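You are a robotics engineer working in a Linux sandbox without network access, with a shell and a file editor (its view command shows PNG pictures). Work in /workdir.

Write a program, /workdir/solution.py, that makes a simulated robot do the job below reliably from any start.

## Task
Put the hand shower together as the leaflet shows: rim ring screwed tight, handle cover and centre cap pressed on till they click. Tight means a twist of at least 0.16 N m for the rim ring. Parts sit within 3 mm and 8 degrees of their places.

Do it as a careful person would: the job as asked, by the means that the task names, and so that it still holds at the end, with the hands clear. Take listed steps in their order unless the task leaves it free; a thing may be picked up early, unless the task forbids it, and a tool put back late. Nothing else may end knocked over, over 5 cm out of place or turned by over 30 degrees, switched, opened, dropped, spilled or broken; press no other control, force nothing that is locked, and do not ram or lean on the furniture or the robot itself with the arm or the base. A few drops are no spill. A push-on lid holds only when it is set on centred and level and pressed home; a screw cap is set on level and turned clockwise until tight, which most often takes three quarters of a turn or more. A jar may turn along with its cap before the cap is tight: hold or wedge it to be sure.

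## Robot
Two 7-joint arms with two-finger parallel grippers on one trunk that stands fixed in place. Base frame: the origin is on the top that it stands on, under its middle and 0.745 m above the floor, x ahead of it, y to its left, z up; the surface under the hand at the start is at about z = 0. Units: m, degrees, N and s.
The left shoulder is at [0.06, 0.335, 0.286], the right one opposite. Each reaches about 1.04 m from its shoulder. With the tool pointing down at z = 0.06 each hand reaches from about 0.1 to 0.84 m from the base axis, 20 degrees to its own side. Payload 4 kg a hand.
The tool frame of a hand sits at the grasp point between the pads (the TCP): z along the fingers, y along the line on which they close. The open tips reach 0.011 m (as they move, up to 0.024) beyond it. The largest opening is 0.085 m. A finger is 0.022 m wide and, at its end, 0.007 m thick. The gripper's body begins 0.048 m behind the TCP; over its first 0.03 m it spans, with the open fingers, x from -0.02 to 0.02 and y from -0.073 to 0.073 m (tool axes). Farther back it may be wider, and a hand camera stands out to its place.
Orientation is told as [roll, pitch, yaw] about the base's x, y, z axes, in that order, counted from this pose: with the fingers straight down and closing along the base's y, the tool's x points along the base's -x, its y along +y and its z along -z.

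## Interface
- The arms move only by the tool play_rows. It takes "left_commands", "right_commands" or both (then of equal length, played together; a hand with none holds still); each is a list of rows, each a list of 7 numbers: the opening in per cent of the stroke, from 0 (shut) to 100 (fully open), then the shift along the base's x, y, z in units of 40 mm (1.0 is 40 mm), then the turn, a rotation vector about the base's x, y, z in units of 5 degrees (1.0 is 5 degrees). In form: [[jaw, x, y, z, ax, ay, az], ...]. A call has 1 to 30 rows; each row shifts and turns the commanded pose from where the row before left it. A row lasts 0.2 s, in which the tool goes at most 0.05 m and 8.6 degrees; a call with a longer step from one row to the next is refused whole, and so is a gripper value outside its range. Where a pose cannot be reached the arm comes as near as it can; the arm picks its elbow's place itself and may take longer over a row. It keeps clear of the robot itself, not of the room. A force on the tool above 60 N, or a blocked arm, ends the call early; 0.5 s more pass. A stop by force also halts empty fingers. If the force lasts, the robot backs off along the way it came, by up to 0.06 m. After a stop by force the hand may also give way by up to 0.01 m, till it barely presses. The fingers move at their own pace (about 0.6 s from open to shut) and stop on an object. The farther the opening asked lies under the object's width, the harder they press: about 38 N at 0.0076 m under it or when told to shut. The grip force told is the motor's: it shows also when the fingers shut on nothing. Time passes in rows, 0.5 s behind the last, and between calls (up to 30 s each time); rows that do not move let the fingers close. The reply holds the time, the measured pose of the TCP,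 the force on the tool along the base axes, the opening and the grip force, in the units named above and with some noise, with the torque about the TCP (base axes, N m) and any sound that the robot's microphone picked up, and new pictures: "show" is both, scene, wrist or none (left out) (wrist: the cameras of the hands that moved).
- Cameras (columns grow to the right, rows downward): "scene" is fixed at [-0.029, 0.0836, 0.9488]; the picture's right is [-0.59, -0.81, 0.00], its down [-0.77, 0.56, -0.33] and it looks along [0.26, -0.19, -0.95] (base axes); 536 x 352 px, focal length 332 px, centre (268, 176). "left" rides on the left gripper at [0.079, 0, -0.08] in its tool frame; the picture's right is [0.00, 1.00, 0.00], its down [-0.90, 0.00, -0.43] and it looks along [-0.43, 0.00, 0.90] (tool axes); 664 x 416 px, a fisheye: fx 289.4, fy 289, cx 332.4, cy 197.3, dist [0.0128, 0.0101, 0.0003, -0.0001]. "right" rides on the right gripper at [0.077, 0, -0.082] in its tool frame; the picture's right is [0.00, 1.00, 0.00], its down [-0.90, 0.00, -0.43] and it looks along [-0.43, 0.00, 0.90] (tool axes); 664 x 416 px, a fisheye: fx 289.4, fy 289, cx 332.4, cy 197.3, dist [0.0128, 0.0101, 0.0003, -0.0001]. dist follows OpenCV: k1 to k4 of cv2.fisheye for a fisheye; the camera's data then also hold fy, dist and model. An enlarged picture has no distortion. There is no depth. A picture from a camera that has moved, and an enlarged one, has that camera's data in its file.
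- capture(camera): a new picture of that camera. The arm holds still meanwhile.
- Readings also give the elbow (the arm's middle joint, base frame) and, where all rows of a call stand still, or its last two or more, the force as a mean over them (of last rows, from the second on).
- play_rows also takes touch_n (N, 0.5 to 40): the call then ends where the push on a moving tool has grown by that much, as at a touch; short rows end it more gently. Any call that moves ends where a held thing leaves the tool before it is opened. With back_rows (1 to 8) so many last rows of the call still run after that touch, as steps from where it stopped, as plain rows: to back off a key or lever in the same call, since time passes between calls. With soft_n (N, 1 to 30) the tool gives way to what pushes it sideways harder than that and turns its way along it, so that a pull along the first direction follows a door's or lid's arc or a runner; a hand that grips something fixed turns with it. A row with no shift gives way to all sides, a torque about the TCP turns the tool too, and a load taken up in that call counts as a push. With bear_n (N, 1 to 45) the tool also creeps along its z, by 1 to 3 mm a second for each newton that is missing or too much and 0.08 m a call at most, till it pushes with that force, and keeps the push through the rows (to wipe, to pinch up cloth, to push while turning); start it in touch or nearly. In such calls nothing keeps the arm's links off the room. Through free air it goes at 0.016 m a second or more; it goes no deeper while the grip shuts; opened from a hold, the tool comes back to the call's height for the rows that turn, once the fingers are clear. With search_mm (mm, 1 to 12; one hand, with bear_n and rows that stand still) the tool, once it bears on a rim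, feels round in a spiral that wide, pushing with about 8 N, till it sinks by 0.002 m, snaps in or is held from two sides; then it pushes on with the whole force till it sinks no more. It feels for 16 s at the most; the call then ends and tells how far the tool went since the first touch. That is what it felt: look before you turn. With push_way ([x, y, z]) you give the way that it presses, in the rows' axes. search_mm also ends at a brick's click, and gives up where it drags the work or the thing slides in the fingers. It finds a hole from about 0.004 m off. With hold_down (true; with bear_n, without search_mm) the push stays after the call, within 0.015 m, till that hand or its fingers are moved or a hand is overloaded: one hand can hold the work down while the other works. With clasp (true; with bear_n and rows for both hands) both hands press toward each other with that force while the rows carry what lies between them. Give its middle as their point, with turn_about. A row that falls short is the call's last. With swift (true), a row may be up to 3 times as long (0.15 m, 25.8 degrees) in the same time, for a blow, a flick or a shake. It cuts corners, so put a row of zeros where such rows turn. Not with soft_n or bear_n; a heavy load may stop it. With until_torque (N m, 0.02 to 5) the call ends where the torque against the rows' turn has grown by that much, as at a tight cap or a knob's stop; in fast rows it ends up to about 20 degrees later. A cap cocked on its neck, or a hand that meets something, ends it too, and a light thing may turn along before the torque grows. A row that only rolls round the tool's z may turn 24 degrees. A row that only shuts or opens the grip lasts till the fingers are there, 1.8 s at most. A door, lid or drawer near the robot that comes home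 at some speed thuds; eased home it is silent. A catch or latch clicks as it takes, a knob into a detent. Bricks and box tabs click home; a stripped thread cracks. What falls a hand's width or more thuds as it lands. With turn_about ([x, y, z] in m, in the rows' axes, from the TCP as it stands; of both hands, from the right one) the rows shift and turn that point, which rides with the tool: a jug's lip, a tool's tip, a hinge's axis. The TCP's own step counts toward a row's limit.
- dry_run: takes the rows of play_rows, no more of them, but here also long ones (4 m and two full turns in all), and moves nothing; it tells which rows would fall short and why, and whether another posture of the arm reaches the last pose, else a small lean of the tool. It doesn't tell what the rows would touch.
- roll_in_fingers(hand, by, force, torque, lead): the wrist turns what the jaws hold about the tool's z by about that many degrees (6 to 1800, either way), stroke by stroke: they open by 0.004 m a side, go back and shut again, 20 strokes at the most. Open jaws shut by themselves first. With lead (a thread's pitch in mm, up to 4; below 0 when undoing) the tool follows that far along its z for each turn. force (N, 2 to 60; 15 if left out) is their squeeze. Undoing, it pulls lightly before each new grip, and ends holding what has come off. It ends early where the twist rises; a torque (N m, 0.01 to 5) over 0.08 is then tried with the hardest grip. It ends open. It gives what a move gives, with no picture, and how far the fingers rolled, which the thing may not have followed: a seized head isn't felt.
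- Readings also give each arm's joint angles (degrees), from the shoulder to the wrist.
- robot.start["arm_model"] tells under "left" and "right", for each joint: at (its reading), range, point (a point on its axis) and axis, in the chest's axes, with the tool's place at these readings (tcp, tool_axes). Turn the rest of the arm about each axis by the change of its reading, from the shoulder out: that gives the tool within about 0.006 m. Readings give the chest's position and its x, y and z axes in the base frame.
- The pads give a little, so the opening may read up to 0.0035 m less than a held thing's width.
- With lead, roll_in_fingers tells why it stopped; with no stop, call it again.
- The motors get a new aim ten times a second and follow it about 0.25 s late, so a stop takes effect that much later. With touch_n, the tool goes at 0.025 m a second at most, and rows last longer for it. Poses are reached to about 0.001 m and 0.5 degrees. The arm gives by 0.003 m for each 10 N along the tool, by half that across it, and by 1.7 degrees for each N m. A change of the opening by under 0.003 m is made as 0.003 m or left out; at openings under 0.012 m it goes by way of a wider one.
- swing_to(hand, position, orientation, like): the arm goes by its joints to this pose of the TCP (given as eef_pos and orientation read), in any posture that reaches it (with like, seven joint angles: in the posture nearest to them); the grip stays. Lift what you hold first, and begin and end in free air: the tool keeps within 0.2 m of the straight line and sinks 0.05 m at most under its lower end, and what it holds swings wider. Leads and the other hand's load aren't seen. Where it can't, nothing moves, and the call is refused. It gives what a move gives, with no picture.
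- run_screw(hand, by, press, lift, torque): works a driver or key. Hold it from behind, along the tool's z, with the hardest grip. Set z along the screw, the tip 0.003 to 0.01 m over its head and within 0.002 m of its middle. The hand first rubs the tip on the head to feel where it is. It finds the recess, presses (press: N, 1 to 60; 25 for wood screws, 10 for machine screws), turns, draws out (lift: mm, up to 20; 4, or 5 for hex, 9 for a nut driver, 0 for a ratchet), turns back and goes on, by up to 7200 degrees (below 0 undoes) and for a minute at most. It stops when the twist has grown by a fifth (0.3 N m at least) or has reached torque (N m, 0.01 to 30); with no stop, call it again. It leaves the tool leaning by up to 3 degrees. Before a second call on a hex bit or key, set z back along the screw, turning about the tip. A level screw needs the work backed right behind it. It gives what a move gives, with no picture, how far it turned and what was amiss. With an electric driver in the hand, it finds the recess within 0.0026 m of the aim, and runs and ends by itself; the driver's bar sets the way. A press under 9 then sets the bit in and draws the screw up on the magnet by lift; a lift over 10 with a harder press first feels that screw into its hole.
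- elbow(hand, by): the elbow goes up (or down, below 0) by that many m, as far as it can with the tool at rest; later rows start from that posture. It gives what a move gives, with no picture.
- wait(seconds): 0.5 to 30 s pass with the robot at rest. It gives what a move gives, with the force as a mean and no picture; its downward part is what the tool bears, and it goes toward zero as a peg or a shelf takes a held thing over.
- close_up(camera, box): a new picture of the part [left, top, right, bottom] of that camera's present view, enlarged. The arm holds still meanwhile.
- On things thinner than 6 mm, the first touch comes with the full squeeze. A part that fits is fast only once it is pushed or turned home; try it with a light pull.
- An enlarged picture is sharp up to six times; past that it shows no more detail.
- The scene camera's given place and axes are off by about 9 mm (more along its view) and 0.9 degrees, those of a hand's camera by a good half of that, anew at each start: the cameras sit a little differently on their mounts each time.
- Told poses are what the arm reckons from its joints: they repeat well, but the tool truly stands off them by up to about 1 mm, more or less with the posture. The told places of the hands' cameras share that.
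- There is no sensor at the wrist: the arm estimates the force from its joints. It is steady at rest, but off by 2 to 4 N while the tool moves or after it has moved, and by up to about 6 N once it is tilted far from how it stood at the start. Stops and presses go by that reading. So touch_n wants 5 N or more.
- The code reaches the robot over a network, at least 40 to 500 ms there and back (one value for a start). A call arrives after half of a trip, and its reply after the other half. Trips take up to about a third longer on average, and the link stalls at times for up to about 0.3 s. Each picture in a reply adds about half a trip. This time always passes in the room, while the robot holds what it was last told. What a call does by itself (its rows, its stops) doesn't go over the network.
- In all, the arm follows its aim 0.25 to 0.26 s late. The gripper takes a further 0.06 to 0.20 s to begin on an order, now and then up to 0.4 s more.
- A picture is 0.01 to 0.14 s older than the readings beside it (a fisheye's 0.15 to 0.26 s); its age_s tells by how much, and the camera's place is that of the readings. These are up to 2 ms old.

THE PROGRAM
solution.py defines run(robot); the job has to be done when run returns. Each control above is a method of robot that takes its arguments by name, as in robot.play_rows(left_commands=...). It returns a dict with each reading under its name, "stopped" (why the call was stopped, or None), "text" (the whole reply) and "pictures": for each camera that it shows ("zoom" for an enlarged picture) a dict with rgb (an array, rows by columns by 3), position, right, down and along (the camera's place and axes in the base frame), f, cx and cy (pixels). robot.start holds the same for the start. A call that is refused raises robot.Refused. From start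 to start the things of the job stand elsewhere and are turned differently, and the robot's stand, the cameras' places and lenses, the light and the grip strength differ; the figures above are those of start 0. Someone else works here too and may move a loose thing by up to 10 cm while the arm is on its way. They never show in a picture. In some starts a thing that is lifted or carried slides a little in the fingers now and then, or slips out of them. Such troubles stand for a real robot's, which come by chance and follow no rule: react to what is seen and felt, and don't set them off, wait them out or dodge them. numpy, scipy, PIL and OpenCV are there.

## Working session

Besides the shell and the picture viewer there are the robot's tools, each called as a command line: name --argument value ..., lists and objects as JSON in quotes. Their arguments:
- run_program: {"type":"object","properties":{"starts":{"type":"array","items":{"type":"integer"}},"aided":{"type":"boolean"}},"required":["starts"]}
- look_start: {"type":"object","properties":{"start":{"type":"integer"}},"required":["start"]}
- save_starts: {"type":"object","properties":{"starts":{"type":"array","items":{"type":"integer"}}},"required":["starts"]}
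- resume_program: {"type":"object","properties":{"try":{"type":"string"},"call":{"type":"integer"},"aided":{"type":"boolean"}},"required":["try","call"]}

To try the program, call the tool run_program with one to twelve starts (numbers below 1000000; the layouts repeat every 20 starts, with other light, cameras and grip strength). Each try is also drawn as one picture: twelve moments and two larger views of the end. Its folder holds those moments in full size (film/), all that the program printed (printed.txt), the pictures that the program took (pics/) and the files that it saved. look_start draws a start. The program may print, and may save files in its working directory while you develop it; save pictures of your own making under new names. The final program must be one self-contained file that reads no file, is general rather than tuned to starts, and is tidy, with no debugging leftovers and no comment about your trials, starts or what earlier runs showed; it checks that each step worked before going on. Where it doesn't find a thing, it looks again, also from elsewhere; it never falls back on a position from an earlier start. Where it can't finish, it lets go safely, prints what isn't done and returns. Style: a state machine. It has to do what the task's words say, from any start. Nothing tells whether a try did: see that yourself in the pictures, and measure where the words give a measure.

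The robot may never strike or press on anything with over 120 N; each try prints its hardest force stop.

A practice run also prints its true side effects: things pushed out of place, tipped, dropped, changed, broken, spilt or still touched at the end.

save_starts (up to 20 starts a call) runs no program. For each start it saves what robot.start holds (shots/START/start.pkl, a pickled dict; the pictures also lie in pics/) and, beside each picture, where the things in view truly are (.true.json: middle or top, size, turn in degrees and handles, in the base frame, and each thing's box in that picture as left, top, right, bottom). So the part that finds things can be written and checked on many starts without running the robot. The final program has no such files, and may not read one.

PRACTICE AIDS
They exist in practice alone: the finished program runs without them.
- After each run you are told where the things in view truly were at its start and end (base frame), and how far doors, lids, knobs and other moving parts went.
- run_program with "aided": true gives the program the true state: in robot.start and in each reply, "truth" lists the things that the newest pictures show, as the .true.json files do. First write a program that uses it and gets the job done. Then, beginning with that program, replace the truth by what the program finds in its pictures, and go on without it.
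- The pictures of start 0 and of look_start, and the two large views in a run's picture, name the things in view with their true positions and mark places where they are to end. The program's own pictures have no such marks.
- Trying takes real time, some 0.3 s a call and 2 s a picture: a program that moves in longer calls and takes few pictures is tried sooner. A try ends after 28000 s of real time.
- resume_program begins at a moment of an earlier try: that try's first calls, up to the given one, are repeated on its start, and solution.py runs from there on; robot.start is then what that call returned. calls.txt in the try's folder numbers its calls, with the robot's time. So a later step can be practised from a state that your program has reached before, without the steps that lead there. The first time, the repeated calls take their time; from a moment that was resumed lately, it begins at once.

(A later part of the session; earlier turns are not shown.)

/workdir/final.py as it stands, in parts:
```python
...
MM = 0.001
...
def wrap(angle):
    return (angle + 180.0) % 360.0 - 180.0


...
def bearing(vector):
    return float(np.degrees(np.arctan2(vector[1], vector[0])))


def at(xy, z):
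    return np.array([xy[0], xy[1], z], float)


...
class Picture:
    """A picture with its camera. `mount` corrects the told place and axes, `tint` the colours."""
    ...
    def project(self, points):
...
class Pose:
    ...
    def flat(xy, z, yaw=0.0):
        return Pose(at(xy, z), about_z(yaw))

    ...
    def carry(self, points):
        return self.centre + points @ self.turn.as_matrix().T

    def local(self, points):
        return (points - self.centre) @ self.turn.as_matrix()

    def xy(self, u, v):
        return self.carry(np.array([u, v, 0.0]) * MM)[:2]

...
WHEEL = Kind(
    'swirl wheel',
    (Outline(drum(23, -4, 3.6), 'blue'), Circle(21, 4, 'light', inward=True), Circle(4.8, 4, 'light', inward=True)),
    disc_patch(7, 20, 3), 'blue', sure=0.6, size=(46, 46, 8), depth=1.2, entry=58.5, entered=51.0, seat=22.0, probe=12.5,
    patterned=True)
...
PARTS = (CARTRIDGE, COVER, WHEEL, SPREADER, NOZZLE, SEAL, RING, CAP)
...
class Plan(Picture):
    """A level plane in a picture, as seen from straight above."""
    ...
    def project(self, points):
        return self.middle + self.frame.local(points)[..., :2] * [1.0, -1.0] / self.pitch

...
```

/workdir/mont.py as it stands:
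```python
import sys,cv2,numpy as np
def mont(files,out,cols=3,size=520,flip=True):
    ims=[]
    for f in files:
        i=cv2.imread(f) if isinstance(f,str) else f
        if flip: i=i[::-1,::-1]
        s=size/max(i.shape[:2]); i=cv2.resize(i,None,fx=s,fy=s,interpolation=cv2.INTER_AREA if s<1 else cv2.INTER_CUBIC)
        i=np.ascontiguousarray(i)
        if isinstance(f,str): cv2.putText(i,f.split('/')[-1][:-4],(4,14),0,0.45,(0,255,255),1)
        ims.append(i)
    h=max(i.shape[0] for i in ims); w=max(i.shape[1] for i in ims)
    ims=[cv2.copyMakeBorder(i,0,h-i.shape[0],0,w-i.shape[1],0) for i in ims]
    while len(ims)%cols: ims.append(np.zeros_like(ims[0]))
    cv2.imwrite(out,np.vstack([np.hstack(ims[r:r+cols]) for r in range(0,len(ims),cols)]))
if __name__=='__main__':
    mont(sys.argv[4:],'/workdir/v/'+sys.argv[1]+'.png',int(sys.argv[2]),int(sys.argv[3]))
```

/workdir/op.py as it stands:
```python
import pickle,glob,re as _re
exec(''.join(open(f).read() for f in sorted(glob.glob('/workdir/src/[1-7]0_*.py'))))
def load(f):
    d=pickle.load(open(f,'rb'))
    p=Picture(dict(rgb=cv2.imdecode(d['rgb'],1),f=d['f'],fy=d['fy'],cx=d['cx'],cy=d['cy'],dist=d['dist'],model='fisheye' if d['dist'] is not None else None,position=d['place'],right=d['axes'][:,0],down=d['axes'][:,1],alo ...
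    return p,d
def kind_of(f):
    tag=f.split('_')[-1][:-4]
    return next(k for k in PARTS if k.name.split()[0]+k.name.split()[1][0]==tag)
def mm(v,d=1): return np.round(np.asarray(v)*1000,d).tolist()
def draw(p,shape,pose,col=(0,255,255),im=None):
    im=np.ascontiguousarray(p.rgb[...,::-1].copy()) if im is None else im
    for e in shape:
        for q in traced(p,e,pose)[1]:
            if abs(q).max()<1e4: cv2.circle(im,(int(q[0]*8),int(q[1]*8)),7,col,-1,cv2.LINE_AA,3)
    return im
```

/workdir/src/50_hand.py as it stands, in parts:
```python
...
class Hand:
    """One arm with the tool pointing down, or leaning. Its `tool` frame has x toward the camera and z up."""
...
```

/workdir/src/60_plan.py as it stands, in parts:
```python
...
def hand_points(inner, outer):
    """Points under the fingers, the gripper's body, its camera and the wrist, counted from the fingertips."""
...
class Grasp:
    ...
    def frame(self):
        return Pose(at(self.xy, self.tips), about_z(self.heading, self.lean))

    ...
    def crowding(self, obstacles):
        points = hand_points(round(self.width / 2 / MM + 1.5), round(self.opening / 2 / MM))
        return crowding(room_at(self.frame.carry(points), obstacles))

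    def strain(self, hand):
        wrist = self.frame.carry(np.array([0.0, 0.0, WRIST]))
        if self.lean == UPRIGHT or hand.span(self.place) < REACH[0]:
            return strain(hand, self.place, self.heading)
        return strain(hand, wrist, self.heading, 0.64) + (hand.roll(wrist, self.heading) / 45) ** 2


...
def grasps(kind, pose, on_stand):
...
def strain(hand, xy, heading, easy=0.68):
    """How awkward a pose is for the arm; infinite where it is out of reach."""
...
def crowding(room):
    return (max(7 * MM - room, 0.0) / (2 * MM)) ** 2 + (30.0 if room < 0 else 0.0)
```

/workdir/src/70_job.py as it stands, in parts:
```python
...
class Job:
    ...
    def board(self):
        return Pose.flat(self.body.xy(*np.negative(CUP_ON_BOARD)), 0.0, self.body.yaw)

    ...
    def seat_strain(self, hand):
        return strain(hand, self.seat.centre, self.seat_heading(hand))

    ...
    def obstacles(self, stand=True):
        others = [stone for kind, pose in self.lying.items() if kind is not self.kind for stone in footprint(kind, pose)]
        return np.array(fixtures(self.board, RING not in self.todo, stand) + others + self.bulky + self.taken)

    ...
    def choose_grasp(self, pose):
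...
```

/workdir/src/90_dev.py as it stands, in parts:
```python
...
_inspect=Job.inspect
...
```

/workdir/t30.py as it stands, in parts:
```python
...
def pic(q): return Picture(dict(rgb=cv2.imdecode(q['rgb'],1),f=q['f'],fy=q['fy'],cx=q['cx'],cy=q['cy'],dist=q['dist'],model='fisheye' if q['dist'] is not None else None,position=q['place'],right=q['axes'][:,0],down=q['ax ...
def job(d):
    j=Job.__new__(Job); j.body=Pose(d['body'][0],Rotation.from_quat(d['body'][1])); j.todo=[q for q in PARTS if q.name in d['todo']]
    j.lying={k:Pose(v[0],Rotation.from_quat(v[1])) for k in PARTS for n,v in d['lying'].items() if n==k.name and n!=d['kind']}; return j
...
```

```bash
cd /workdir && cat rl.py | head -20; cat > t44.py <<'EOF'
"grasp choice for sloping discs on stored inspections"
from t30 import *
class R: start=pickle.load(open('shots/100/start.pkl','rb'))
seen=set()
for f in sorted(glob.glob('runs/0[34]*/d*_inspect.pkl')):
    d=pickle.load(open(f,'rb'))
    if d['result'] is None or d['kind'] not in('swirl wheel','spreader plate','nozzle plate','rim ring','centre cap'): continue
    p=Pose(d['result'][0],Rotation.from_quat(d['result'][1]))
    if not 10<p.slant<=30 or p.centre[2]>.019: continue
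    j=job(d); k=next(k for k in PARTS if k.name==d['kind']); j.hands=[Hand(R,'left'),Hand(R,'right')]; j.hand=j.hands[1]; j.blocked=[]; j.taken=[]; j.bulky=[]
    g=j.choose_grasp(p)
    print(f[5:22],k.name[:6],np.round(j.board.local(p.centre)*1000),round(p.tilt),'->',g.hand.side,'skew',round(wrap(g.heading-bearing(p.up))),'tips',round(g.tips*1000,1),g.beside,round(g.cost,1))
EOF
python3 t44.py
```

```text
"load pictures of a run with the mount/tint that the program had"
from op import *
import json,re,os
def mounts(run):
    m={}
    for l in open(f'runs/{run}/log.txt'):
        x=re.match(r'\[.*?\] calibrate .*\| (\w) .*mount (\[.*?\]) (\[.*?\])',l)
        if x: m[x[1]]=np.r_[np.array(eval(x[2]))*MM,np.radians(eval(x[3]))]
    return m
def raw(f):
    j=json.load(open(f[:-4]+'.json')); j['rgb']=cv2.imread(f)[...,::-1]; return j
def events(run,pattern):
    "(match, picture files of the calls since the previous state line)"
    calls=open(f'runs/{run}/calls.txt').read().split('\n'); pics=sorted(glob.glob(f'runs/{run}/pics/*.png'))[3:]
    nums=[int(c.split()[0]) for c in calls if re.search('capture|close_up',c)]
    assert len(nums)==len(pics),(len(nums),len(pics))
    by=dict(zip(nums,pics)); last=0
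    for l in open(f'runs/{run}/log.txt'):
        x=re.match(r'\[(\d+) \d+s\] (\w+) ',l)
        if not x: continue
033_start40/d014_ swirl  [-221. -130.   13.] 27 -> right skew 0 tips 8.7 False 16.3
033_start42/d026_ swirl  [-298.   92.   13.] 25 -> right skew 0 tips 9.0 False 2.7
033_start42/d052_ spread [-39. 130.  13.] 28 -> left skew -180 tips 8.8 False 15.2
033_start43/d030_ swirl  [-273.  137.   11.] 21 -> left skew 170 tips 5.9 False 26.3
033_start49/d020_ swirl  [-260.  139.   10.] 18 -> left skew 160 tips 3.8 False 50.2
036_start60/d047_ swirl  [-219. -131.   13.] 25 -> right skew 0 tips 7.0 True 12.8
036_start63/d016_ swirl  [-273.  139.   11.] 20 -> left skew 170 tips 5.1 False 35.4
036_start69/d016_ swirl  [-259.  140.   10.] 19 -> left skew 160 tips 3.7 False 52.0
037_start63/d023_ swirl  [-273.  137.   11.] 21 -> right skew 129 tips 7.4 False 1.9
037_start63/d026_ swirl  [-273.  138.   11.] 21 -> right skew 127 tips 7.4 False 1.8
042_start124/d015 swirl  [-289.  127.   13.] 28 -> right skew 0 tips 8.3 False 5.6
042_start129/d015 swirl  [-260.  140.   10.] 19 -> left skew 160 tips 3.9 False 48.5
042_start129/d018 swirl  [-259.  140.   11.] 19 -> left skew 160 tips 4.0 False 48.3
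042_start132/d018 swirl  [   2. -135.   12.] 22 -> left skew -180 tips 6.0 True 7.9
042_start132/d022 swirl  [   1. -135.   11.] 22 -> left skew -180 tips 5.3 True 8.1
042_start135/d015 swirl  [-262.  129.   14.] 28 -> left skew -180 tips 9.7 False 10.5
042_start135/d018 swirl  [-262.  129.   14.] 28 -> left skew -180 tips 9.5 False 10.7
```

```bash
cd /workdir && cat > t45.py <<'EOF'
from t30 import *
class R: start=pickle.load(open('shots/100/start.pkl','rb'))
for f in ['runs/036_start63/d016_inspect.pkl','runs/036_start69/d016_inspect.pkl']:
    d=pickle.load(open(f,'rb'))
    p=Pose(d['result'][0],Rotation.from_quat(d['result'][1]))
    j=job(d); k=WHEEL; j.hands=[Hand(R,'left'),Hand(R,'right')]; j.hand=j.hands[1]; j.blocked=[]; j.taken=[]; j.bulky=[]
    ob=j.obstacles(); print(f,p.centre,bearing(p.up),j.body.yaw,[round(j.seat_strain(h),1) for h in j.hands])
    for g in grasps(k,p,False):
        sk=round(wrap(g.heading-bearing(p.up)))
        if abs(wrap(2*sk))>130: continue
        gg=replace(g,tips=max(g.tips,0 if g.beside else .013))
        pts=gg.frame.carry(hand_points(round(gg.width/2/MM+1.5),round(gg.opening/2/MM)))
        D=cdist(pts[:,:2],ob[:,:2])-ob[:,2]; D[pts[:,2:]>=ob[:,3]]=9; a,b=np.unravel_index(D.argmin(),D.shape)
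        print(sk,g.beside,'own',round(g.cost,1),'crowd',round(gg.crowding(ob),1),'strain',[round(g.strain(h),1) for h in j.hands],'obst',np.round(j.board.local(at(ob[b,:2],0))[:2]*1000),np.round(ob[b,2:]*1000),'pt z',round(pts[a,2]*1000))
EOF
python3 t45.py
```

```text
runs/036_start63/d016_inspect.pkl [0.23720484 0.1144391  0.01052042] 45.783608409377905 -44.90094716672279 [np.float64(0.2), np.float64(0.2)]
0 False own 14.0 crowd 73.7 strain [np.float64(1.1), np.float64(0.1)] obst [-215.  232.] [ 25. 155.] pt z 86
0 True own 1.0 crowd 189.1 strain [np.float64(1.1), np.float64(0.1)] obst [-215.  172.] [25. 35.] pt z 32
10 False own 26.5 crowd 105.9 strain [np.float64(1.4), np.float64(0.0)] obst [-215.  187.] [25. 65.] pt z 40
10 True own 1.5 crowd 219.6 strain [np.float64(1.4), np.float64(0.0)] obst [-215.  172.] [25. 35.] pt z 31
20 False own 43.0 crowd 160.1 strain [np.float64(1.7), np.float64(0.0)] obst [-215.  187.] [25. 65.] pt z 40
20 True own 2.8 crowd 209.5 strain [np.float64(1.7), np.float64(0.0)] obst [-215.  172.] [25. 35.] pt z 29
30 False own 62.5 crowd 176.1 strain [np.float64(2.4), np.float64(0.0)] obst [-215.  202.] [25. 95.] pt z 79
30 True own 4.8 crowd 223.3 strain [np.float64(2.3), np.float64(0.0)] obst [-215.  172.] [25. 35.] pt z 28
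40 False own 83.4 crowd 148.7 strain [np.float64(5.0), np.float64(0.0)] obst [-215.  202.] [25. 95.] pt z 79
40 True own 7.4 crowd 241.3 strain [np.float64(4.7), np.float64(0.0)] obst [-215.  172.] [25. 35.] pt z 27
50 False own 104.0 crowd 148.0 strain [np.float64(9.6), np.float64(0.1)] obst [-215.  202.] [25. 95.] pt z 79
50 True own 10.1 crowd 178.4 strain [np.float64(9.2), np.float64(0.1)] obst [-215.  202.] [25. 95.] pt z 66
60 False own 122.5 crowd 174.7 strain [np.float64(16.3), np.float64(0.2)] obst [-215.  202.] [25. 95.] pt z 79
60 True own 12.8 crowd 208.7 strain [np.float64(15.7), np.float64(0.2)] obst [-215.  202.] [25. 95.] pt z 66
120 False own 122.5 crowd 0.0 strain [np.float64(8.1), np.float64(1.2)] obst [-215.  217.] [ 25. 125.] pt z 113
120 True own 12.8 crowd 94.8 strain [np.float64(8.5), np.float64(1.2)] obst [-240.  115.] [10. 12.] pt z 7
130 False own 104.0 crowd 0.0 strain [np.float64(4.0), np.float64(1.4)] obst [-215.  172.] [25. 35.] pt z 20
130 True own 10.1 crowd 94.1 strain [np.float64(4.3), np.float64(1.4)] obst [-255.  115.] [10. 12.] pt z 0
140 False own 83.4 crowd 0.0 strain [np.float64(2.0), np.float64(1.7)] obst [-215.  172.] [25. 35.] pt z 20
140 True own 7.4 crowd 90.4 strain [np.float64(2.1), np.float64(1.7)] obst [-245.  115.] [10. 12.] pt z 7
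150 False own 62.5 crowd 0.0 strain [np.float64(1.6), np.float64(2.6)] obst [-215.  172.] [25. 35.] pt z 20
150 True own 4.8 crowd 89.4 strain [np.float64(1.6), np.float64(2.6)] obst [-240.  115.] [10. 12.] pt z 8
160 False own 43.0 crowd 0.0 strain [np.float64(1.3), np.float64(5.4)] obst [-215.  172.] [25. 35.] pt z 20
160 True own 2.8 crowd 67.0 strain [np.float64(1.3), np.float64(5.4)] obst [-235.  115.] [10. 12.] pt z 9
170 False own 26.5 crowd 2.6 strain [np.float64(1.1), np.float64(10.2)] obst [-215.  172.] [25. 35.] pt z 20
170 True own 1.5 crowd 96.4 strain [np.float64(1.1), np.float64(10.3)] obst [-215.  172.] [25. 35.] pt z 31
-180 False own 14.0 crowd 49.3 strain [np.float64(0.9), np.float64(17.1)] obst [-215.  172.] [25. 35.] pt z 20
-180 True own 1.0 crowd 189.1 strain [np.float64(0.9), np.float64(17.2)] obst [-215.  172.] [25. 35.] pt z 32
-170 False own 26.5 crowd 105.9 strain [np.float64(0.7), inf] obst [-215.  187.] [25. 65.] pt z 40
-170 True own 1.5 crowd 219.6 strain [np.float64(0.7), inf] obst [-215.  172.] [25. 35.] pt z 31
-160 False own 43.0 crowd 160.1 strain [np.float64(0.5), inf] obst [-215.  187.] [25. 65.] pt z 40
-160 True own 2.8 crowd 209.5 strain [np.float64(0.5), inf] obst [-215.  172.] [25. 35.] pt z 29
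-150 False own 62.5 crowd 176.1 strain [np.float64(0.4), inf] obst [-215.  202.] [25. 95.] pt z 79
-150 True own 4.8 crowd 223.3 strain [np.float64(0.4), inf] obst [-215.  172.] [25. 35.] pt z 28
-140 False own 83.4 crowd 148.7 strain [np.float64(0.2), inf] obst [-215.  202.] [25. 95.] pt z 79
-140 True own 7.4 crowd 241.3 strain [np.float64(0.2), inf] obst [-215.  172.] [25. 35.] pt z 27
-130 False own 104.0 crowd 148.0 strain [np.float64(0.1), np.float64(13.5)] obst [-215.  202.] [25. 95.] pt z 79
-130 True own 10.1 crowd 178.4 strain [np.float64(0.1), np.float64(13.4)] obst [-215.  202.] [25. 95.] pt z 66
-120 False own 122.5 crowd 174.7 strain [np.float64(0.1), np.float64(7.6)] obst [-215.  202.] [25. 95.] pt z 79
-120 True own 12.8 crowd 208.7 strain [np.float64(0.1), np.float64(7.5)] obst [-215.  202.] [25. 95.] pt z 66
-60 False own 122.5 crowd 247.3 strain [np.float64(0.2), np.float64(0.8)] obst [-202.  232.] [ 25. 155.] pt z 86
-60 True own 12.8 crowd 265.4 strain [np.float64(0.2), np.float64(0.8)] obst [-202.  232.] [ 25. 155.] pt z 73
-50 False own 104.0 crowd 210.0 strain [np.float64(0.3), np.float64(0.7)] obst [-202.  202.] [25. 95.] pt z 86
-50 True own 10.1 crowd 227.2 strain [np.float64(0.3), np.float64(0.6)] obst [-202.  202.] [25. 95.] pt z 73
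-40 False own 83.4 crowd 212.3 strain [np.float64(0.4), np.float64(0.5)] obst [-177.  202.] [25. 95.] pt z 86
-40 True own 7.4 crowd 257.7 strain [np.float64(0.4), np.float64(0.5)] obst [-202.  202.] [25. 95.] pt z 73
-30 False own 62.5 crowd 213.4 strain [np.float64(0.5), np.float64(0.3)] obst [-190.  217.] [ 25. 125.] pt z 86
-30 True own 4.8 crowd 234.5 strain [np.float64(0.5), np.float64(0.3)] obst [-190.  217.] [ 25. 125.] pt z 74
-20 False own 43.0 crowd 220.1 strain [np.float64(0.7), np.float64(0.2)] obst [-215.  232.] [ 25. 155.] pt z 86
-20 True own 2.8 crowd 249.2 strain [np.float64(0.7), np.float64(0.2)] obst [-202.  232.] [ 25. 155.] pt z 75
-10 False own 26.5 crowd 200.5 strain [np.float64(0.9), np.float64(0.1)] obst [-215.  217.] [ 25. 125.] pt z 86
-10 True own 1.5 crowd 216.1 strain [np.float64(0.9), np.float64(0.1)] obst [-215.  247.] [ 25. 185.] pt z 77
runs/036_start69/d016_inspect.pkl [0.28278787 0.14086258 0.01026366] 45.91151385912198 -44.68801476740452 [np.float64(0.2), np.float64(0.2)]
0 False own 15.5 crowd 205.8 strain [np.float64(0.9), np.float64(0.0)] obst [-215.  232.] [ 25. 155.] pt z 86
0 True own 1.0 crowd 209.9 strain [np.float64(0.9), np.float64(0.0)] obst [-215.  172.] [25. 35.] pt z 32
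10 False own 28.0 crowd 148.9 strain [np.float64(1.1), np.float64(0.0)] obst [-215.  172.] [25. 35.] pt z 20
10 True own 1.4 crowd 223.6 strain [np.float64(1.1), np.float64(0.0)] obst [-202.  172.] [25. 35.] pt z 31
20 False own 44.2 crowd 190.0 strain [np.float64(1.4), np.float64(0.0)] obst [-215.  187.] [25. 65.] pt z 40
20 True own 2.7 crowd 245.7 strain [np.float64(1.4), np.float64(0.0)] obst [-215.  172.] [25. 35.] pt z 29
30 False own 63.0 crowd 213.9 strain [np.float64(1.7), np.float64(0.0)] obst [-215.  187.] [25. 65.] pt z 40
30 True own 4.6 crowd 264.4 strain [np.float64(1.7), np.float64(0.0)] obst [-215.  172.] [25. 35.] pt z 28
40 False own 83.2 crowd 221.4 strain [np.float64(2.4), np.float64(0.1)] obst [-215.  202.] [25. 95.] pt z 79
40 True own 6.9 crowd 272.4 strain [np.float64(2.3), np.float64(0.1)] obst [-215.  172.] [25. 35.] pt z 27
50 False own 102.9 crowd 229.8 strain [np.float64(5.0), np.float64(0.1)] obst [-215.  202.] [25. 95.] pt z 79
50 True own 9.5 crowd 265.7 strain [np.float64(4.7), np.float64(0.1)] obst [-215.  187.] [25. 65.] pt z 27
60 False own 120.6 crowd 243.2 strain [np.float64(9.6), np.float64(0.2)] obst [-215.  187.] [25. 65.] pt z 40
60 True own 11.9 crowd 235.5 strain [np.float64(9.2), np.float64(0.2)] obst [-215.  187.] [25. 65.] pt z 27
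120 False own 120.6 crowd 0.0 strain [np.float64(14.2), np.float64(1.3)] obst [-215.  217.] [ 25. 125.] pt z 113
120 True own 11.9 crowd 98.7 strain [np.float64(14.7), np.float64(1.3)] obst [-255.  115.] [10. 12.] pt z 7
130 False own 102.9 crowd 0.0 strain [np.float64(8.1), np.float64(1.5)] obst [-215.  217.] [ 25. 125.] pt z 113
130 True own 9.5 crowd 94.7 strain [np.float64(8.5), np.float64(1.5)] obst [-240.  115.] [10. 12.] pt z 7
140 False own 83.2 crowd 0.0 strain [np.float64(4.0), np.float64(1.8)] obst [-215.  172.] [25. 35.] pt z 20
140 True own 6.9 crowd 96.2 strain [np.float64(4.3), np.float64(1.8)] obst [-240.  115.] [10. 12.] pt z 7
150 False own 63.0 crowd 0.0 strain [np.float64(2.0), np.float64(3.4)] obst [-215.  172.] [25. 35.] pt z 20
150 True own 4.6 crowd 85.7 strain [np.float64(2.1), np.float64(3.4)] obst [-230.  115.] [10. 12.] pt z 8
160 False own 44.2 crowd 0.9 strain [np.float64(1.6), np.float64(6.9)] obst [-215.  172.] [25. 35.] pt z 20
160 True own 2.7 crowd 75.7 strain [np.float64(1.6), np.float64(7.0)] obst [-215.  172.] [25. 35.] pt z 29
170 False own 28.0 crowd 46.6 strain [np.float64(1.3), np.float64(12.5)] obst [-215.  172.] [25. 35.] pt z 20
170 True own 1.4 crowd 125.5 strain [np.float64(1.3), np.float64(12.6)] obst [-215.  172.] [25. 35.] pt z 31
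-180 False own 15.5 crowd 89.9 strain [np.float64(1.1), inf] obst [-215.  172.] [25. 35.] pt z 20
-180 True own 1.0 crowd 209.9 strain [np.float64(1.1), inf] obst [-215.  172.] [25. 35.] pt z 32
-170 False own 28.0 crowd 148.9 strain [np.float64(0.9), inf] obst [-215.  172.] [25. 35.] pt z 20
-170 True own 1.4 crowd 223.6 strain [np.float64(0.9), inf] obst [-202.  172.] [25. 35.] pt z 31
-160 False own 44.2 crowd 190.0 strain [np.float64(0.7), inf] obst [-215.  187.] [25. 65.] pt z 40
-160 True own 2.7 crowd 245.7 strain [np.float64(0.7), inf] obst [-215.  172.] [25. 35.] pt z 29
-150 False own 63.0 crowd 213.9 strain [np.float64(0.5), inf] obst [-215.  187.] [25. 65.] pt z 40
-150 True own 4.6 crowd 264.4 strain [np.float64(0.5), inf] obst [-215.  172.] [25. 35.] pt z 28
-140 False own 83.2 crowd 221.4 strain [np.float64(0.4), np.float64(18.2)] obst [-215.  202.] [25. 95.] pt z 79
-140 True own 6.9 crowd 272.4 strain [np.float64(0.4), np.float64(18.1)] obst [-215.  172.] [25. 35.] pt z 27
-130 False own 102.9 crowd 229.8 strain [np.float64(0.2), np.float64(11.1)] obst [-215.  202.] [25. 95.] pt z 79
-130 True own 9.5 crowd 265.7 strain [np.float64(0.2), np.float64(11.0)] obst [-215.  187.] [25. 65.] pt z 27
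-120 False own 120.6 crowd 243.2 strain [np.float64(0.1), np.float64(6.0)] obst [-215.  187.] [25. 65.] pt z 40
-120 True own 11.9 crowd 235.5 strain [np.float64(0.1), np.float64(5.9)] obst [-215.  187.] [25. 65.] pt z 27
-60 False own 120.6 crowd 269.6 strain [np.float64(0.1), np.float64(0.8)] obst [-190.  232.] [ 25. 155.] pt z 86
-60 True own 11.9 crowd 250.1 strain [np.float64(0.1), np.float64(0.8)] obst [-177.  217.] [ 25. 125.] pt z 73
-50 False own 102.9 crowd 227.9 strain [np.float64(0.2), np.float64(0.6)] obst [-190.  202.] [25. 95.] pt z 86
-50 True own 9.5 crowd 239.2 strain [np.float64(0.2), np.float64(0.6)] obst [-164.  202.] [25. 95.] pt z 73
-40 False own 83.2 crowd 225.9 strain [np.float64(0.3), np.float64(0.4)] obst [-164.  202.] [25. 95.] pt z 86
-40 True own 6.9 crowd 269.9 strain [np.float64(0.3), np.float64(0.4)] obst [-215.  202.] [25. 95.] pt z 73
-30 False own 63.0 crowd 243.2 strain [np.float64(0.4), np.float64(0.3)] obst [-215.  217.] [ 25. 125.] pt z 86
-30 True own 4.6 crowd 232.3 strain [np.float64(0.4), np.float64(0.3)] obst [-190.  232.] [ 25. 155.] pt z 74
-20 False own 44.2 crowd 248.8 strain [np.float64(0.5), np.float64(0.2)] obst [-215.  202.] [25. 95.] pt z 86
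-20 True own 2.7 crowd 242.2 strain [np.float64(0.5), np.float64(0.2)] obst [-190.  232.] [ 25. 155.] pt z 75
-10 False own 28.0 crowd 188.8 strain [np.float64(0.7), np.float64(0.1)] obst [-202.  217.] [ 25. 125.] pt z 86
-10 True own 1.4 crowd 238.8 strain [np.float64(0.7), np.float64(0.1)] obst [-202.  247.] [ 25. 185.] pt z 77
```

```bash
cd /workdir && ls runs/042_start129 | head -40; ls runs/042_start129/film shots/109/pics
```

```text
calls.txt
d015_inspect.pkl
d018_inspect.pkl
d034_inspect.pkl
d038_inspect.pkl
film
film.png
log.txt
o001_calibrate_beadc.jpg
o002_calibrate_beadc.jpg
o003_calibrate_beadc.jpg
o004_calibrate_beadc.jpg
o005_approach_beadc.jpg
o006_find_seat_beadc.jpg
o007_measure_held_beadc.jpg
o008_calibrate_handlec.jpg
o009_calibrate_handlec.jpg
o010_calibrate_handlec.jpg
o011_calibrate_handlec.jpg
o012_approach_handlec.jpg
o013_find_seat_handlec.jpg
o014_measure_held_handlec.jpg
o016_approach_swirlw.jpg
o017_approach_swirlw.jpg
o019_approach_swirlw.jpg
o020_approach_swirlw.jpg
o021_approach_swirlw.jpg
o022_approach_swirlw.jpg
o023_confirm_swirlw.jpg
o024_approach_swirlw.jpg
o025_find_seat_swirlw.jpg
o026_measure_held_swirlw.jpg
o027_approach_spreaderp.jpg
o028_find_seat_spreaderp.jpg
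o029_measure_held_spreaderp.jpg
o030_approach_nozzlep.jpg
o031_find_seat_nozzlep.jpg
o032_measure_held_nozzlep.jpg
o033_approach_rims.jpg
o035_approach_rims.jpg
runs/042_start129/film:
00_0s.png
01_38s.png
02_67s.png
03_100s.png
04_135s.png
05_169s.png
06_217s.png
07_275s.png
08_340s.png
09_445s.png
10_581s.png
11_718s.png

shots/109/pics:
000_left.json
000_left.png
000_left.true.json
000_right.json
000_right.png
000_right.true.json
000_scene.json
000_scene.png
000_scene.true.json
```

```bash
cd /workdir && python3 mont.py a 2 600 runs/042_start129/o016_approach_swirlw.jpg runs/042_start129/o017_approach_swirlw.jpg runs/042_start129/film/06_217s.png shots/109/pics/000_scene.png; cat shots/109/pics/000_scene.true.json | python3 -c "
import json,sys
for t in json.load(sys.stdin) if True else []: print(t)" | head -20
```

```text
time_s
things
```

View /workdir/v/a.png

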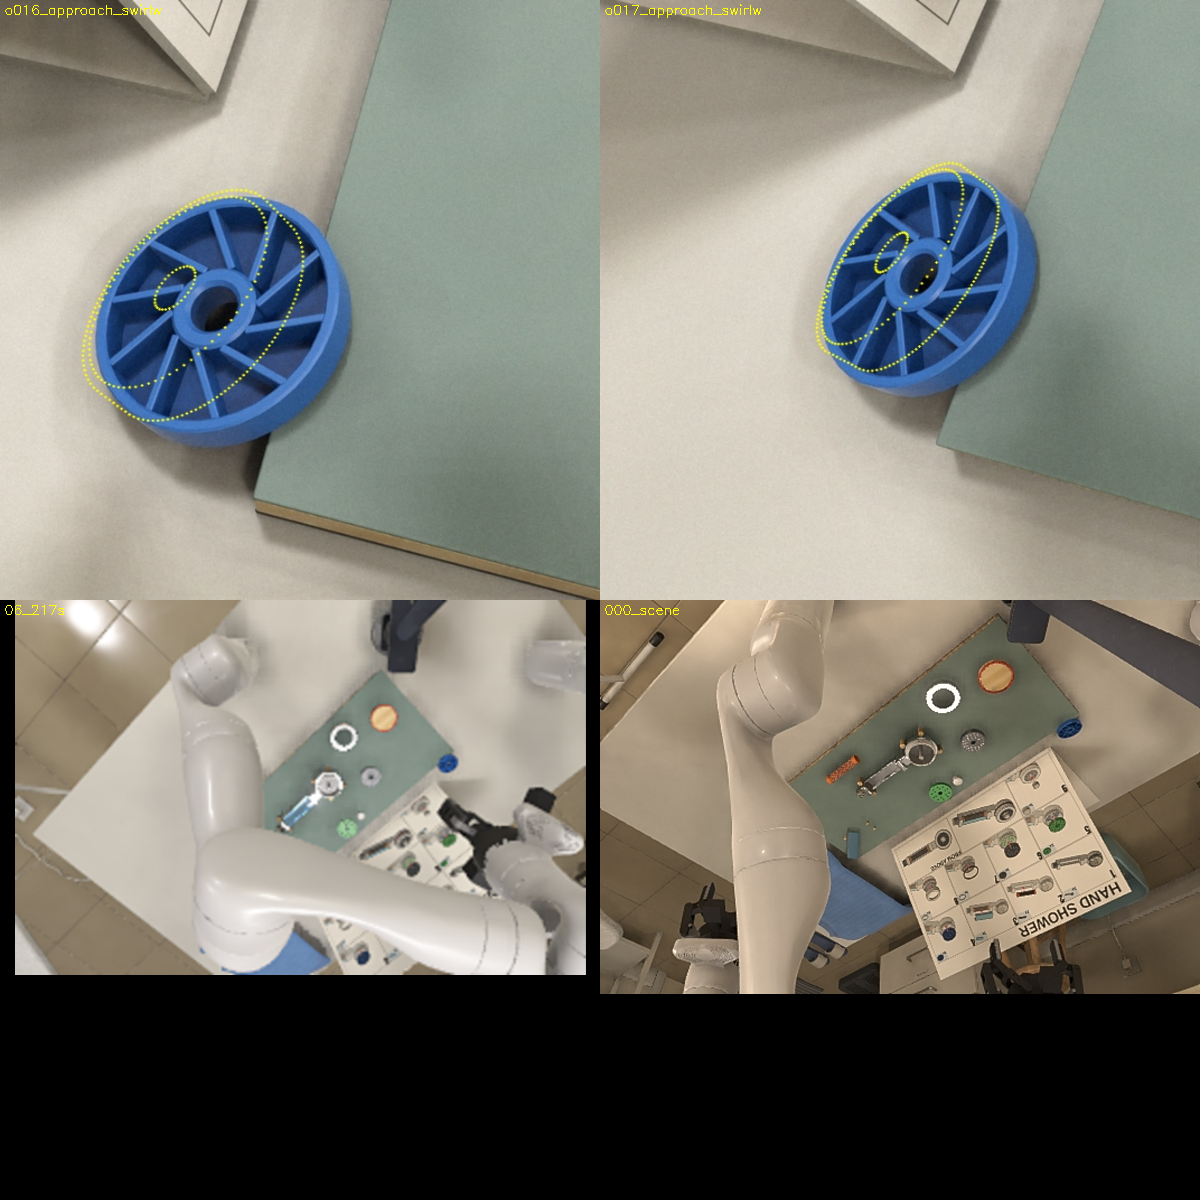

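```bash
cd /workdir && python3 - <<'EOF'
import json
for s in (109,103,100):
    d=json.load(open(f'shots/{s}/pics/000_scene.true.json'))
    for t in d['things']:
        if any(w in t['name'] for w in('leaf','board','card','sheet','mat')): print(s,t)
print([t['name'] for t in d['things']])
EOF
cat > t46.py <<'EOF'
from t30 import *
ims=[]
for f in ['runs/042_start129/d015_inspect.pkl','runs/042_start129/d018_inspect.pkl','runs/036_start63/d016_inspect.pkl']:
    d=pickle.load(open(f,'rb')); j=job(d)
    for q in d['pics']:
        p=pic(q); plan=Plan(p,Pose.flat(j.board.xy(-245,145),0.,j.board.yaw),(.05,.05),MM/4)
        im=np.ascontiguousarray(plan.rgb[...,::-1].clip(0,255).astype(np.uint8))
        for k in range(0,401,40): cv2.line(im,(k,0),(k,400),(0,0,255) if k==200 else (0,200,200),1); cv2.line(im,(0,k),(400,k),(0,0,255) if k==200 else (0,200,200),1)
        ims.append(im)
cv2.imwrite('v/a.png',np.vstack([np.hstack(ims[::2]),np.hstack(ims[1::2])]))
EOF
python3 t46.py
```

```text
109 {'name': 'hand shower leaflet', 'centre': [0.546, 0.038, 0.133], 'size': [0.42, 0.193, 0.265], 'yaw': -45.0, 'tilt': 0, 'foot_top_z': [0.0, 0.265], 'box': [61, 12, 276, 221]}
109 {'name': 'hand shower board', 'centre': [0.368, -0.141, 0.015], 'size': [0.58, 0.25, 0.029], 'yaw': -45.0, 'tilt': 0, 'foot_top_z': [0.0, 0.029], 'box': [107, 120, 369, 340]}
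103 {'name': 'hand shower leaflet', 'centre': [0.52, -0.006, 0.133], 'size': [0.42, 0.193, 0.265], 'yaw': -46.0, 'tilt': 0, 'foot_top_z': [0.0, 0.265], 'box': [172, 0, 345, 143]}
103 {'name': 'hand shower board', 'centre': [0.332, -0.177, 0.015], 'size': [0.58, 0.25, 0.029], 'yaw': -45.0, 'tilt': 0, 'foot_top_z': [0.0, 0.029], 'box': [177, 106, 396, 252]}
100 {'name': 'hand shower leaflet', 'centre': [0.506, -0.041, 0.133], 'size': [0.42, 0.193, 0.265], 'yaw': -90.0, 'tilt': 0, 'foot_top_z': [0.0, 0.265], 'box': [61, 65, 249, 243]}
100 {'name': 'hand shower board', 'centre': [0.26, -0.06, 0.015], 'size': [0.58, 0.25, 0.029], 'yaw': -90.0, 'tilt': 0, 'foot_top_z': [0.0, 0.029], 'box': [127, 160, 343, 352]}
['bead cartridge', 'swirl wheel', 'spreader plate', 'nozzle plate', 'rim seal', 'handle cover', 'rim ring', 'centre cap', 'hand shower leaflet', 'shower body', 'hand shower board', 'blue pyjama top', 'folded pyjama top']
```

View /workdir/v/a.png

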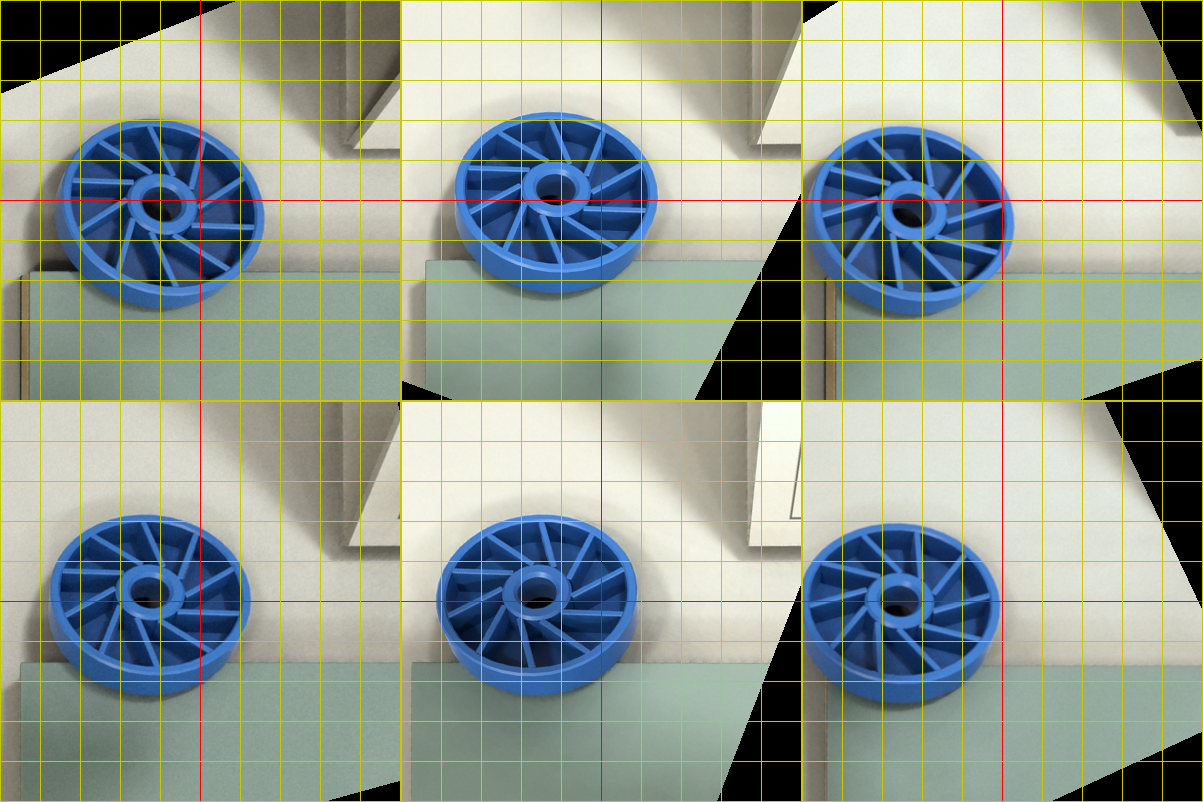

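```bash
cd /workdir && python3 - <<'EOF'
import json,numpy as np
for s in range(100,120):
    T={}
    for c in('scene','left','right'):
        for t in json.load(open(f'shots/{s}/pics/000_{c}.true.json'))['things']: T[t['name']]=t
    b,l=T['hand shower board'],T['hand shower leaflet']
    a=np.radians(b['yaw']); R=np.array([[np.cos(a),np.sin(a)],[-np.sin(a),np.cos(a)]])
    uv=lambda t:np.round(R@(np.array(t['centre'][:2])-b['centre'][:2])*1000)
    w=T.get('swirl wheel')
    print(s,b['yaw'],uv(l),l['yaw']-b['yaw'],l['size'],'wheel',w and (uv(w),w['centre'][2],w['tilt']),[(n[:6],t['tilt']) for n,t in T.items() if t['tilt']>4 and n not in('swirl wheel','bead cartridge')])
EOF
```

```text
Traceback (most recent call last):
  File "<stdin>", line 10, in <module>
KeyError: 'tilt'
```

```bash
cd /workdir && python3 - <<'EOF'
import json,numpy as np
for s in range(100,120):
    T={}
    for c in('scene','left','right'):
        for t in json.load(open(f'shots/{s}/pics/000_{c}.true.json'))['things']: T[t['name']]=t
    b,l=T['hand shower board'],T['hand shower leaflet']
    a=np.radians(b['yaw']); R=np.array([[np.cos(a),np.sin(a)],[-np.sin(a),np.cos(a)]])
    uv=lambda t:np.round(R@(np.array(t['centre'][:2])-b['centre'][:2])*1000)
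    w=T.get('swirl wheel')
    print(s,b['yaw'],uv(l),l['yaw']-b['yaw'],l['size'],'wheel',w and (uv(w),w['centre'][2],w['tilt']),[(n[:6],t['tilt']) for n,t in T.items() if t.get('tilt',0)>4 and n not in('swirl wheel','bead cartridge')])
EOF
```

```text
100 -90.0 [-19. 246.] 0.0 [0.42, 0.193, 0.265] wheel (array([-218., -127.]), 0.015, 33) []
101 -45.0 [-17. 246.] -2.0 [0.42, 0.193, 0.265] wheel (array([-260.,   36.]), 0.016, 0) []
102 -45.0 [ 18. 250.] -1.0 [0.42, 0.193, 0.265] wheel (array([-298.,   93.]), 0.013, 25) []
103 -45.0 [ 12. 254.] -1.0 [0.42, 0.193, 0.265] wheel (array([-273.,  139.]), 0.011, 21) []
104 -45.0 [  0. 257.] 0.0 [0.42, 0.193, 0.265] wheel (array([-289.,  127.]), 0.014, 28) []
105 -45.0 [-19. 248.] -1.0 [0.42, 0.193, 0.265] wheel (array([-292.,   12.]), 0.015, 34) []
106 -45.0 [  8. 252.] -1.0 [0.42, 0.193, 0.265] wheel (array([-269.,  123.]), 0.016, 0) []
107 -45.0 [ 11. 242.] 0.0 [0.42, 0.193, 0.265] wheel (array([-262.,   81.]), 0.016, 0) []
108 -45.0 [  0. 249.] 0.0 [0.42, 0.193, 0.265] wheel (array([-267.,  127.]), 0.015, 33) []
109 -45.0 [ -1. 252.] 0.0 [0.42, 0.193, 0.265] wheel (array([-260.,  139.]), 0.011, 20) []
110 -45.0 [ -1. 247.] 2.0 [0.42, 0.193, 0.265] wheel (array([-281.,  107.]), 0.016, 0) []
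111 -45.0 [-25. 240.] -1.0 [0.42, 0.193, 0.265] wheel (array([-269.,   69.]), 0.016, 0) []
112 -90.0 [ 15. 239.] 0.0 [0.42, 0.193, 0.265] wheel (array([   3., -128.]), 0.015, 32) []
113 -90.0 [  0. 250.] 0.0 [0.42, 0.193, 0.265] wheel (array([-237.,   98.]), 0.016, 0) []
114 -45.0 [-11. 239.] 0.0 [0.42, 0.193, 0.265] wheel (array([-280.,   30.]), 0.016, 0) []
115 -45.0 [ 18. 250.] 1.0 [0.42, 0.193, 0.265] wheel (array([-262.,  129.]), 0.014, 28) []
116 -90.0 [ 15. 245.] -1.0 [0.42, 0.193, 0.265] wheel (array([-279.,   74.]), 0.016, 0) []
117 -45.0 [-21. 241.] 0.0 [0.42, 0.193, 0.265] wheel (array([-301.,  -38.]), 0.012, 22) []
118 -45.0 [  0. 249.] 0.0 [0.42, 0.193, 0.265] wheel (array([-269.,   88.]), 0.016, 0) []
119 -45.0 [ -9. 248.] 1.0 [0.42, 0.193, 0.265] wheel (array([-280.,   65.]), 0.016, 0) []
```

```bash
cd /workdir && cat > t47.py <<'EOF'
from t30 import *
import json
ims=[]
for run in ['042_start129','042_start131','042_start132','042_start135']:
    fs=[f for f in sorted(glob.glob(f'runs/{run}/pics/*.png'))[3:] if 'zoom' not in f]
    ims.append(cv2.imread(fs[1]))
cv2.imwrite('v/a.png',np.vstack([np.hstack(ims[:2]),np.hstack(ims[2:])]))
EOF
python3 t47.py; cat src/30_fit.py | sed -n 1,140p
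```

```text
# ---------------------------------------------------------------- fitting shapes to pictures

@dataclass(frozen=True)
class Pose:
    centre: np.ndarray
    turn: Rotation

    @staticmethod
    def flat(xy, z, yaw=0.0):
        return Pose(at(xy, z), about_z(yaw))

    @property
    def yaw(self):
        return bearing(self.turn.apply([1.0, 0.0, 0.0]))

    @property
    def up(self):
        return self.turn.apply([0.0, 0.0, 1.0])

    @property
    def tilt(self):
        return float(np.degrees(np.arccos(np.clip(self.up[2], -1.0, 1.0))))

    @property
    def slant(self):
        """The tilt of a thing that counts as level either way up."""
        return min(self.tilt, 180.0 - self.tilt)

    def carry(self, points):
        return self.centre + points @ self.turn.as_matrix().T

    def local(self, points):
        return (points - self.centre) @ self.turn.as_matrix()

    def xy(self, u, v):
        return self.carry(np.array([u, v, 0.0]) * MM)[:2]

    def nudged(self, change, frame):
        """Shifted by change[:3] and turned by change[3:] (degrees), both in the axes of `frame`."""
        return Pose(self.centre + frame.apply(change[:3]),
                    Rotation.from_rotvec(frame.apply(change[3:]), degrees=True) * self.turn)


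@dataclass(frozen=True)
class Circle:
    """A level circle (mm). With `side` 1 or -1, only the half toward or away from the camera."""
    radius: float
    height: float
    shade: str = 'any'
    side: int = 0
    inward: bool = False

    def trace(self, eye):
        angles = np.linspace(0.0, 2 * np.pi, int(np.clip(4 * self.radius, 32, 90)), endpoint=False)
        out = np.stack([np.cos(angles), np.sin(angles), 0 * angles], axis=1)
        points = (self.radius * out + [0.0, 0.0, self.height]) * MM
        sight = eye - points
        facing = (out * sight).sum(axis=1) / np.linalg.norm(sight, axis=1)
        keep = self.side * facing >= 0.05 * abs(self.side)
        return points[keep], np.cross([0.0, 0.0, -1.0 if self.inward else 1.0], out[keep])


@dataclass(frozen=True)
class Line:
    """A straight edge (mm); its shade falls toward its right."""
    start: tuple
    end: tuple
    shade: str = 'any'
    count: int = 30

    def trace(self, eye):
        points = np.linspace(self.start, self.end, self.count) * MM
        return points, np.tile((points[-1] - points[0]) / np.linalg.norm(points[-1] - points[0]), (self.count, 1))


@dataclass(frozen=True)
class Outline:
    """The silhouette of the convex body with these corners (mm)."""
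    corners: np.ndarray
    shade: str
    count: int = 140

    def trace(self, eye):
        corners = self.corners * MM
        back = eye / np.linalg.norm(eye)
        right = np.cross([0.3, 0.9, 0.1], back)
        right /= np.linalg.norm(right)
        rays = corners - eye
        flat = rays @ np.stack([right, np.cross(back, right)], axis=1) / -(rays @ back)[:, None]
        order = ConvexHull(flat).vertices
        loop = np.append(order, order[0])
        run = np.append(0.0, np.cumsum(np.linalg.norm(np.diff(flat[loop], axis=0), axis=1)))
        stops = (np.arange(self.count) + 0.5) / self.count * run[-1]
        side = np.searchsorted(run, stops) - 1
        along = np.diff(corners[loop], axis=0)[side]
        share = (stops - run[side]) / np.diff(run)[side]
        return corners[loop][side] + share[:, None] * along, along / np.linalg.norm(along, axis=1, keepdims=True)


def drum(radius, low, high, axis=2):
    """Corners (mm) of a cylinder along the given axis."""
    angles = np.linspace(0.0, 2 * np.pi, 48, endpoint=False)
    ends = [np.stack([radius * np.cos(angles), radius * np.sin(angles), 0 * angles + h], axis=1) for h in (low, high)]
    return np.roll(np.vstack(ends), axis - 2, axis=1)


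def traced(picture, edge, pose):
    """An edge's points in the shape's frame, their pixels, and its outward normals in the picture."""
    points, tangents = edge.trace(pose.local(picture.place))
    pixels = picture.project(pose.carry(points))
    step = picture.project(pose.carry(points + 1e-5 * tangents)) - pixels
    normals = np.stack([-step[:, 1], step[:, 0]], axis=1) / (np.linalg.norm(step, axis=1, keepdims=True) + 1e-12)
    return points, pixels, normals


def keyed(normals, shade):
    """The normals in the form of that shade's edge field."""
    if shade != 'any':
        return normals
    return np.stack([normals[:, 0] ** 2 - normals[:, 1] ** 2, 2 * normals.prod(axis=1)], axis=1)


def ranked(pictures, shape, poses, reach, pitch):
    """Each pose at that place of a level grid (mm) where it lies best on the pictures' edges; the best pose first."""
    ticks = np.arange(-round(reach / pitch), round(reach / pitch) + 1) * pitch * MM
    shifts = np.stack([*np.meshgrid(ticks, ticks), np.zeros((len(ticks), len(ticks)))], axis=-1).reshape(-1, 3)
    score = np.zeros((len(poses), len(shifts)))
    for picture in pictures:
        sigma = float(np.clip(0.7 * pitch * MM * picture.scale(poses[0].centre), 1.0, 20.0))
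        fields = {name: edge_field(picture.shade(name), sigma, name != 'any') for name in {e.shade for e in shape}}
        limit = np.array(picture.rgb.shape[1::-1]) - 1
        for (index, pose), edge in product(enumerate(poses), shape):
            points, _, normals = traced(picture, edge, pose)
            pixels = picture.project(pose.carry(points[::2])[None] + shifts[:, None])
            column, row = np.moveaxis(np.clip(np.rint(pixels), 0, limit).astype(int), -1, 0)
            agreement = (fields[edge.shade][row, column] * keyed(normals[::2], edge.shade)).sum(axis=2)
            score[index] += (agreement * picture.shows(pixels)).sum(axis=1)
    return [Pose(poses[index].centre + shifts[score[index].argmax()], poses[index].turn) for index in np.argsort(-score.max(axis=1))]
```

View /workdir/v/a.png

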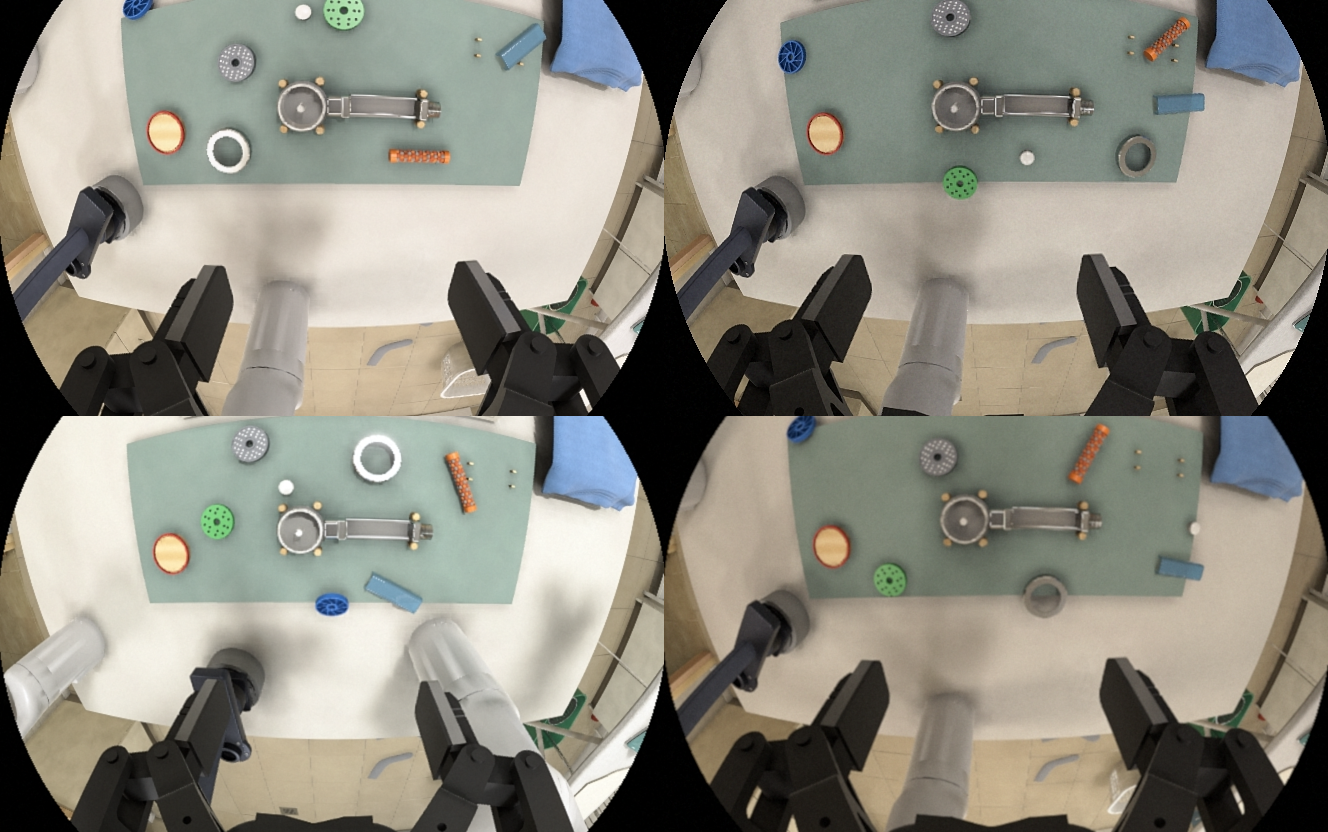

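```bash
cd /workdir && cat > t48.py <<'EOF'
from t30 import *
import json
ims=[]
for s in (109,100):
    st=pickle.load(open(f'shots/{s}/start.pkl','rb')); p=Picture(st['pictures']['scene'])
    T={t['name']:t for t in json.load(open(f'shots/{s}/pics/000_scene.true.json'))['things']}; l=T['hand shower leaflet']
    f=Pose.flat(l['centre'][:2],0.,l['yaw']); im=cv2.resize(np.ascontiguousarray(st['pictures']['scene']['rgb'][...,::-1]),None,fx=2,fy=2,interpolation=cv2.INTER_CUBIC)
    for top,col in ((0,(0,0,255)),(36,(0,200,0)),(96,(255,0,0))):
        q=p.project(f.carry(np.array([(-210,-96,0),(210,-96,0),(210,top,265),(-210,top,265)])*MM))*2
        cv2.polylines(im,[q.astype(np.int32)],True,col,1,cv2.LINE_AA)
    ims.append(im[:520,:700])
cv2.imwrite('v/a.png',np.hstack(ims))
EOF
python3 t48.py
```

```text
(no output)
```

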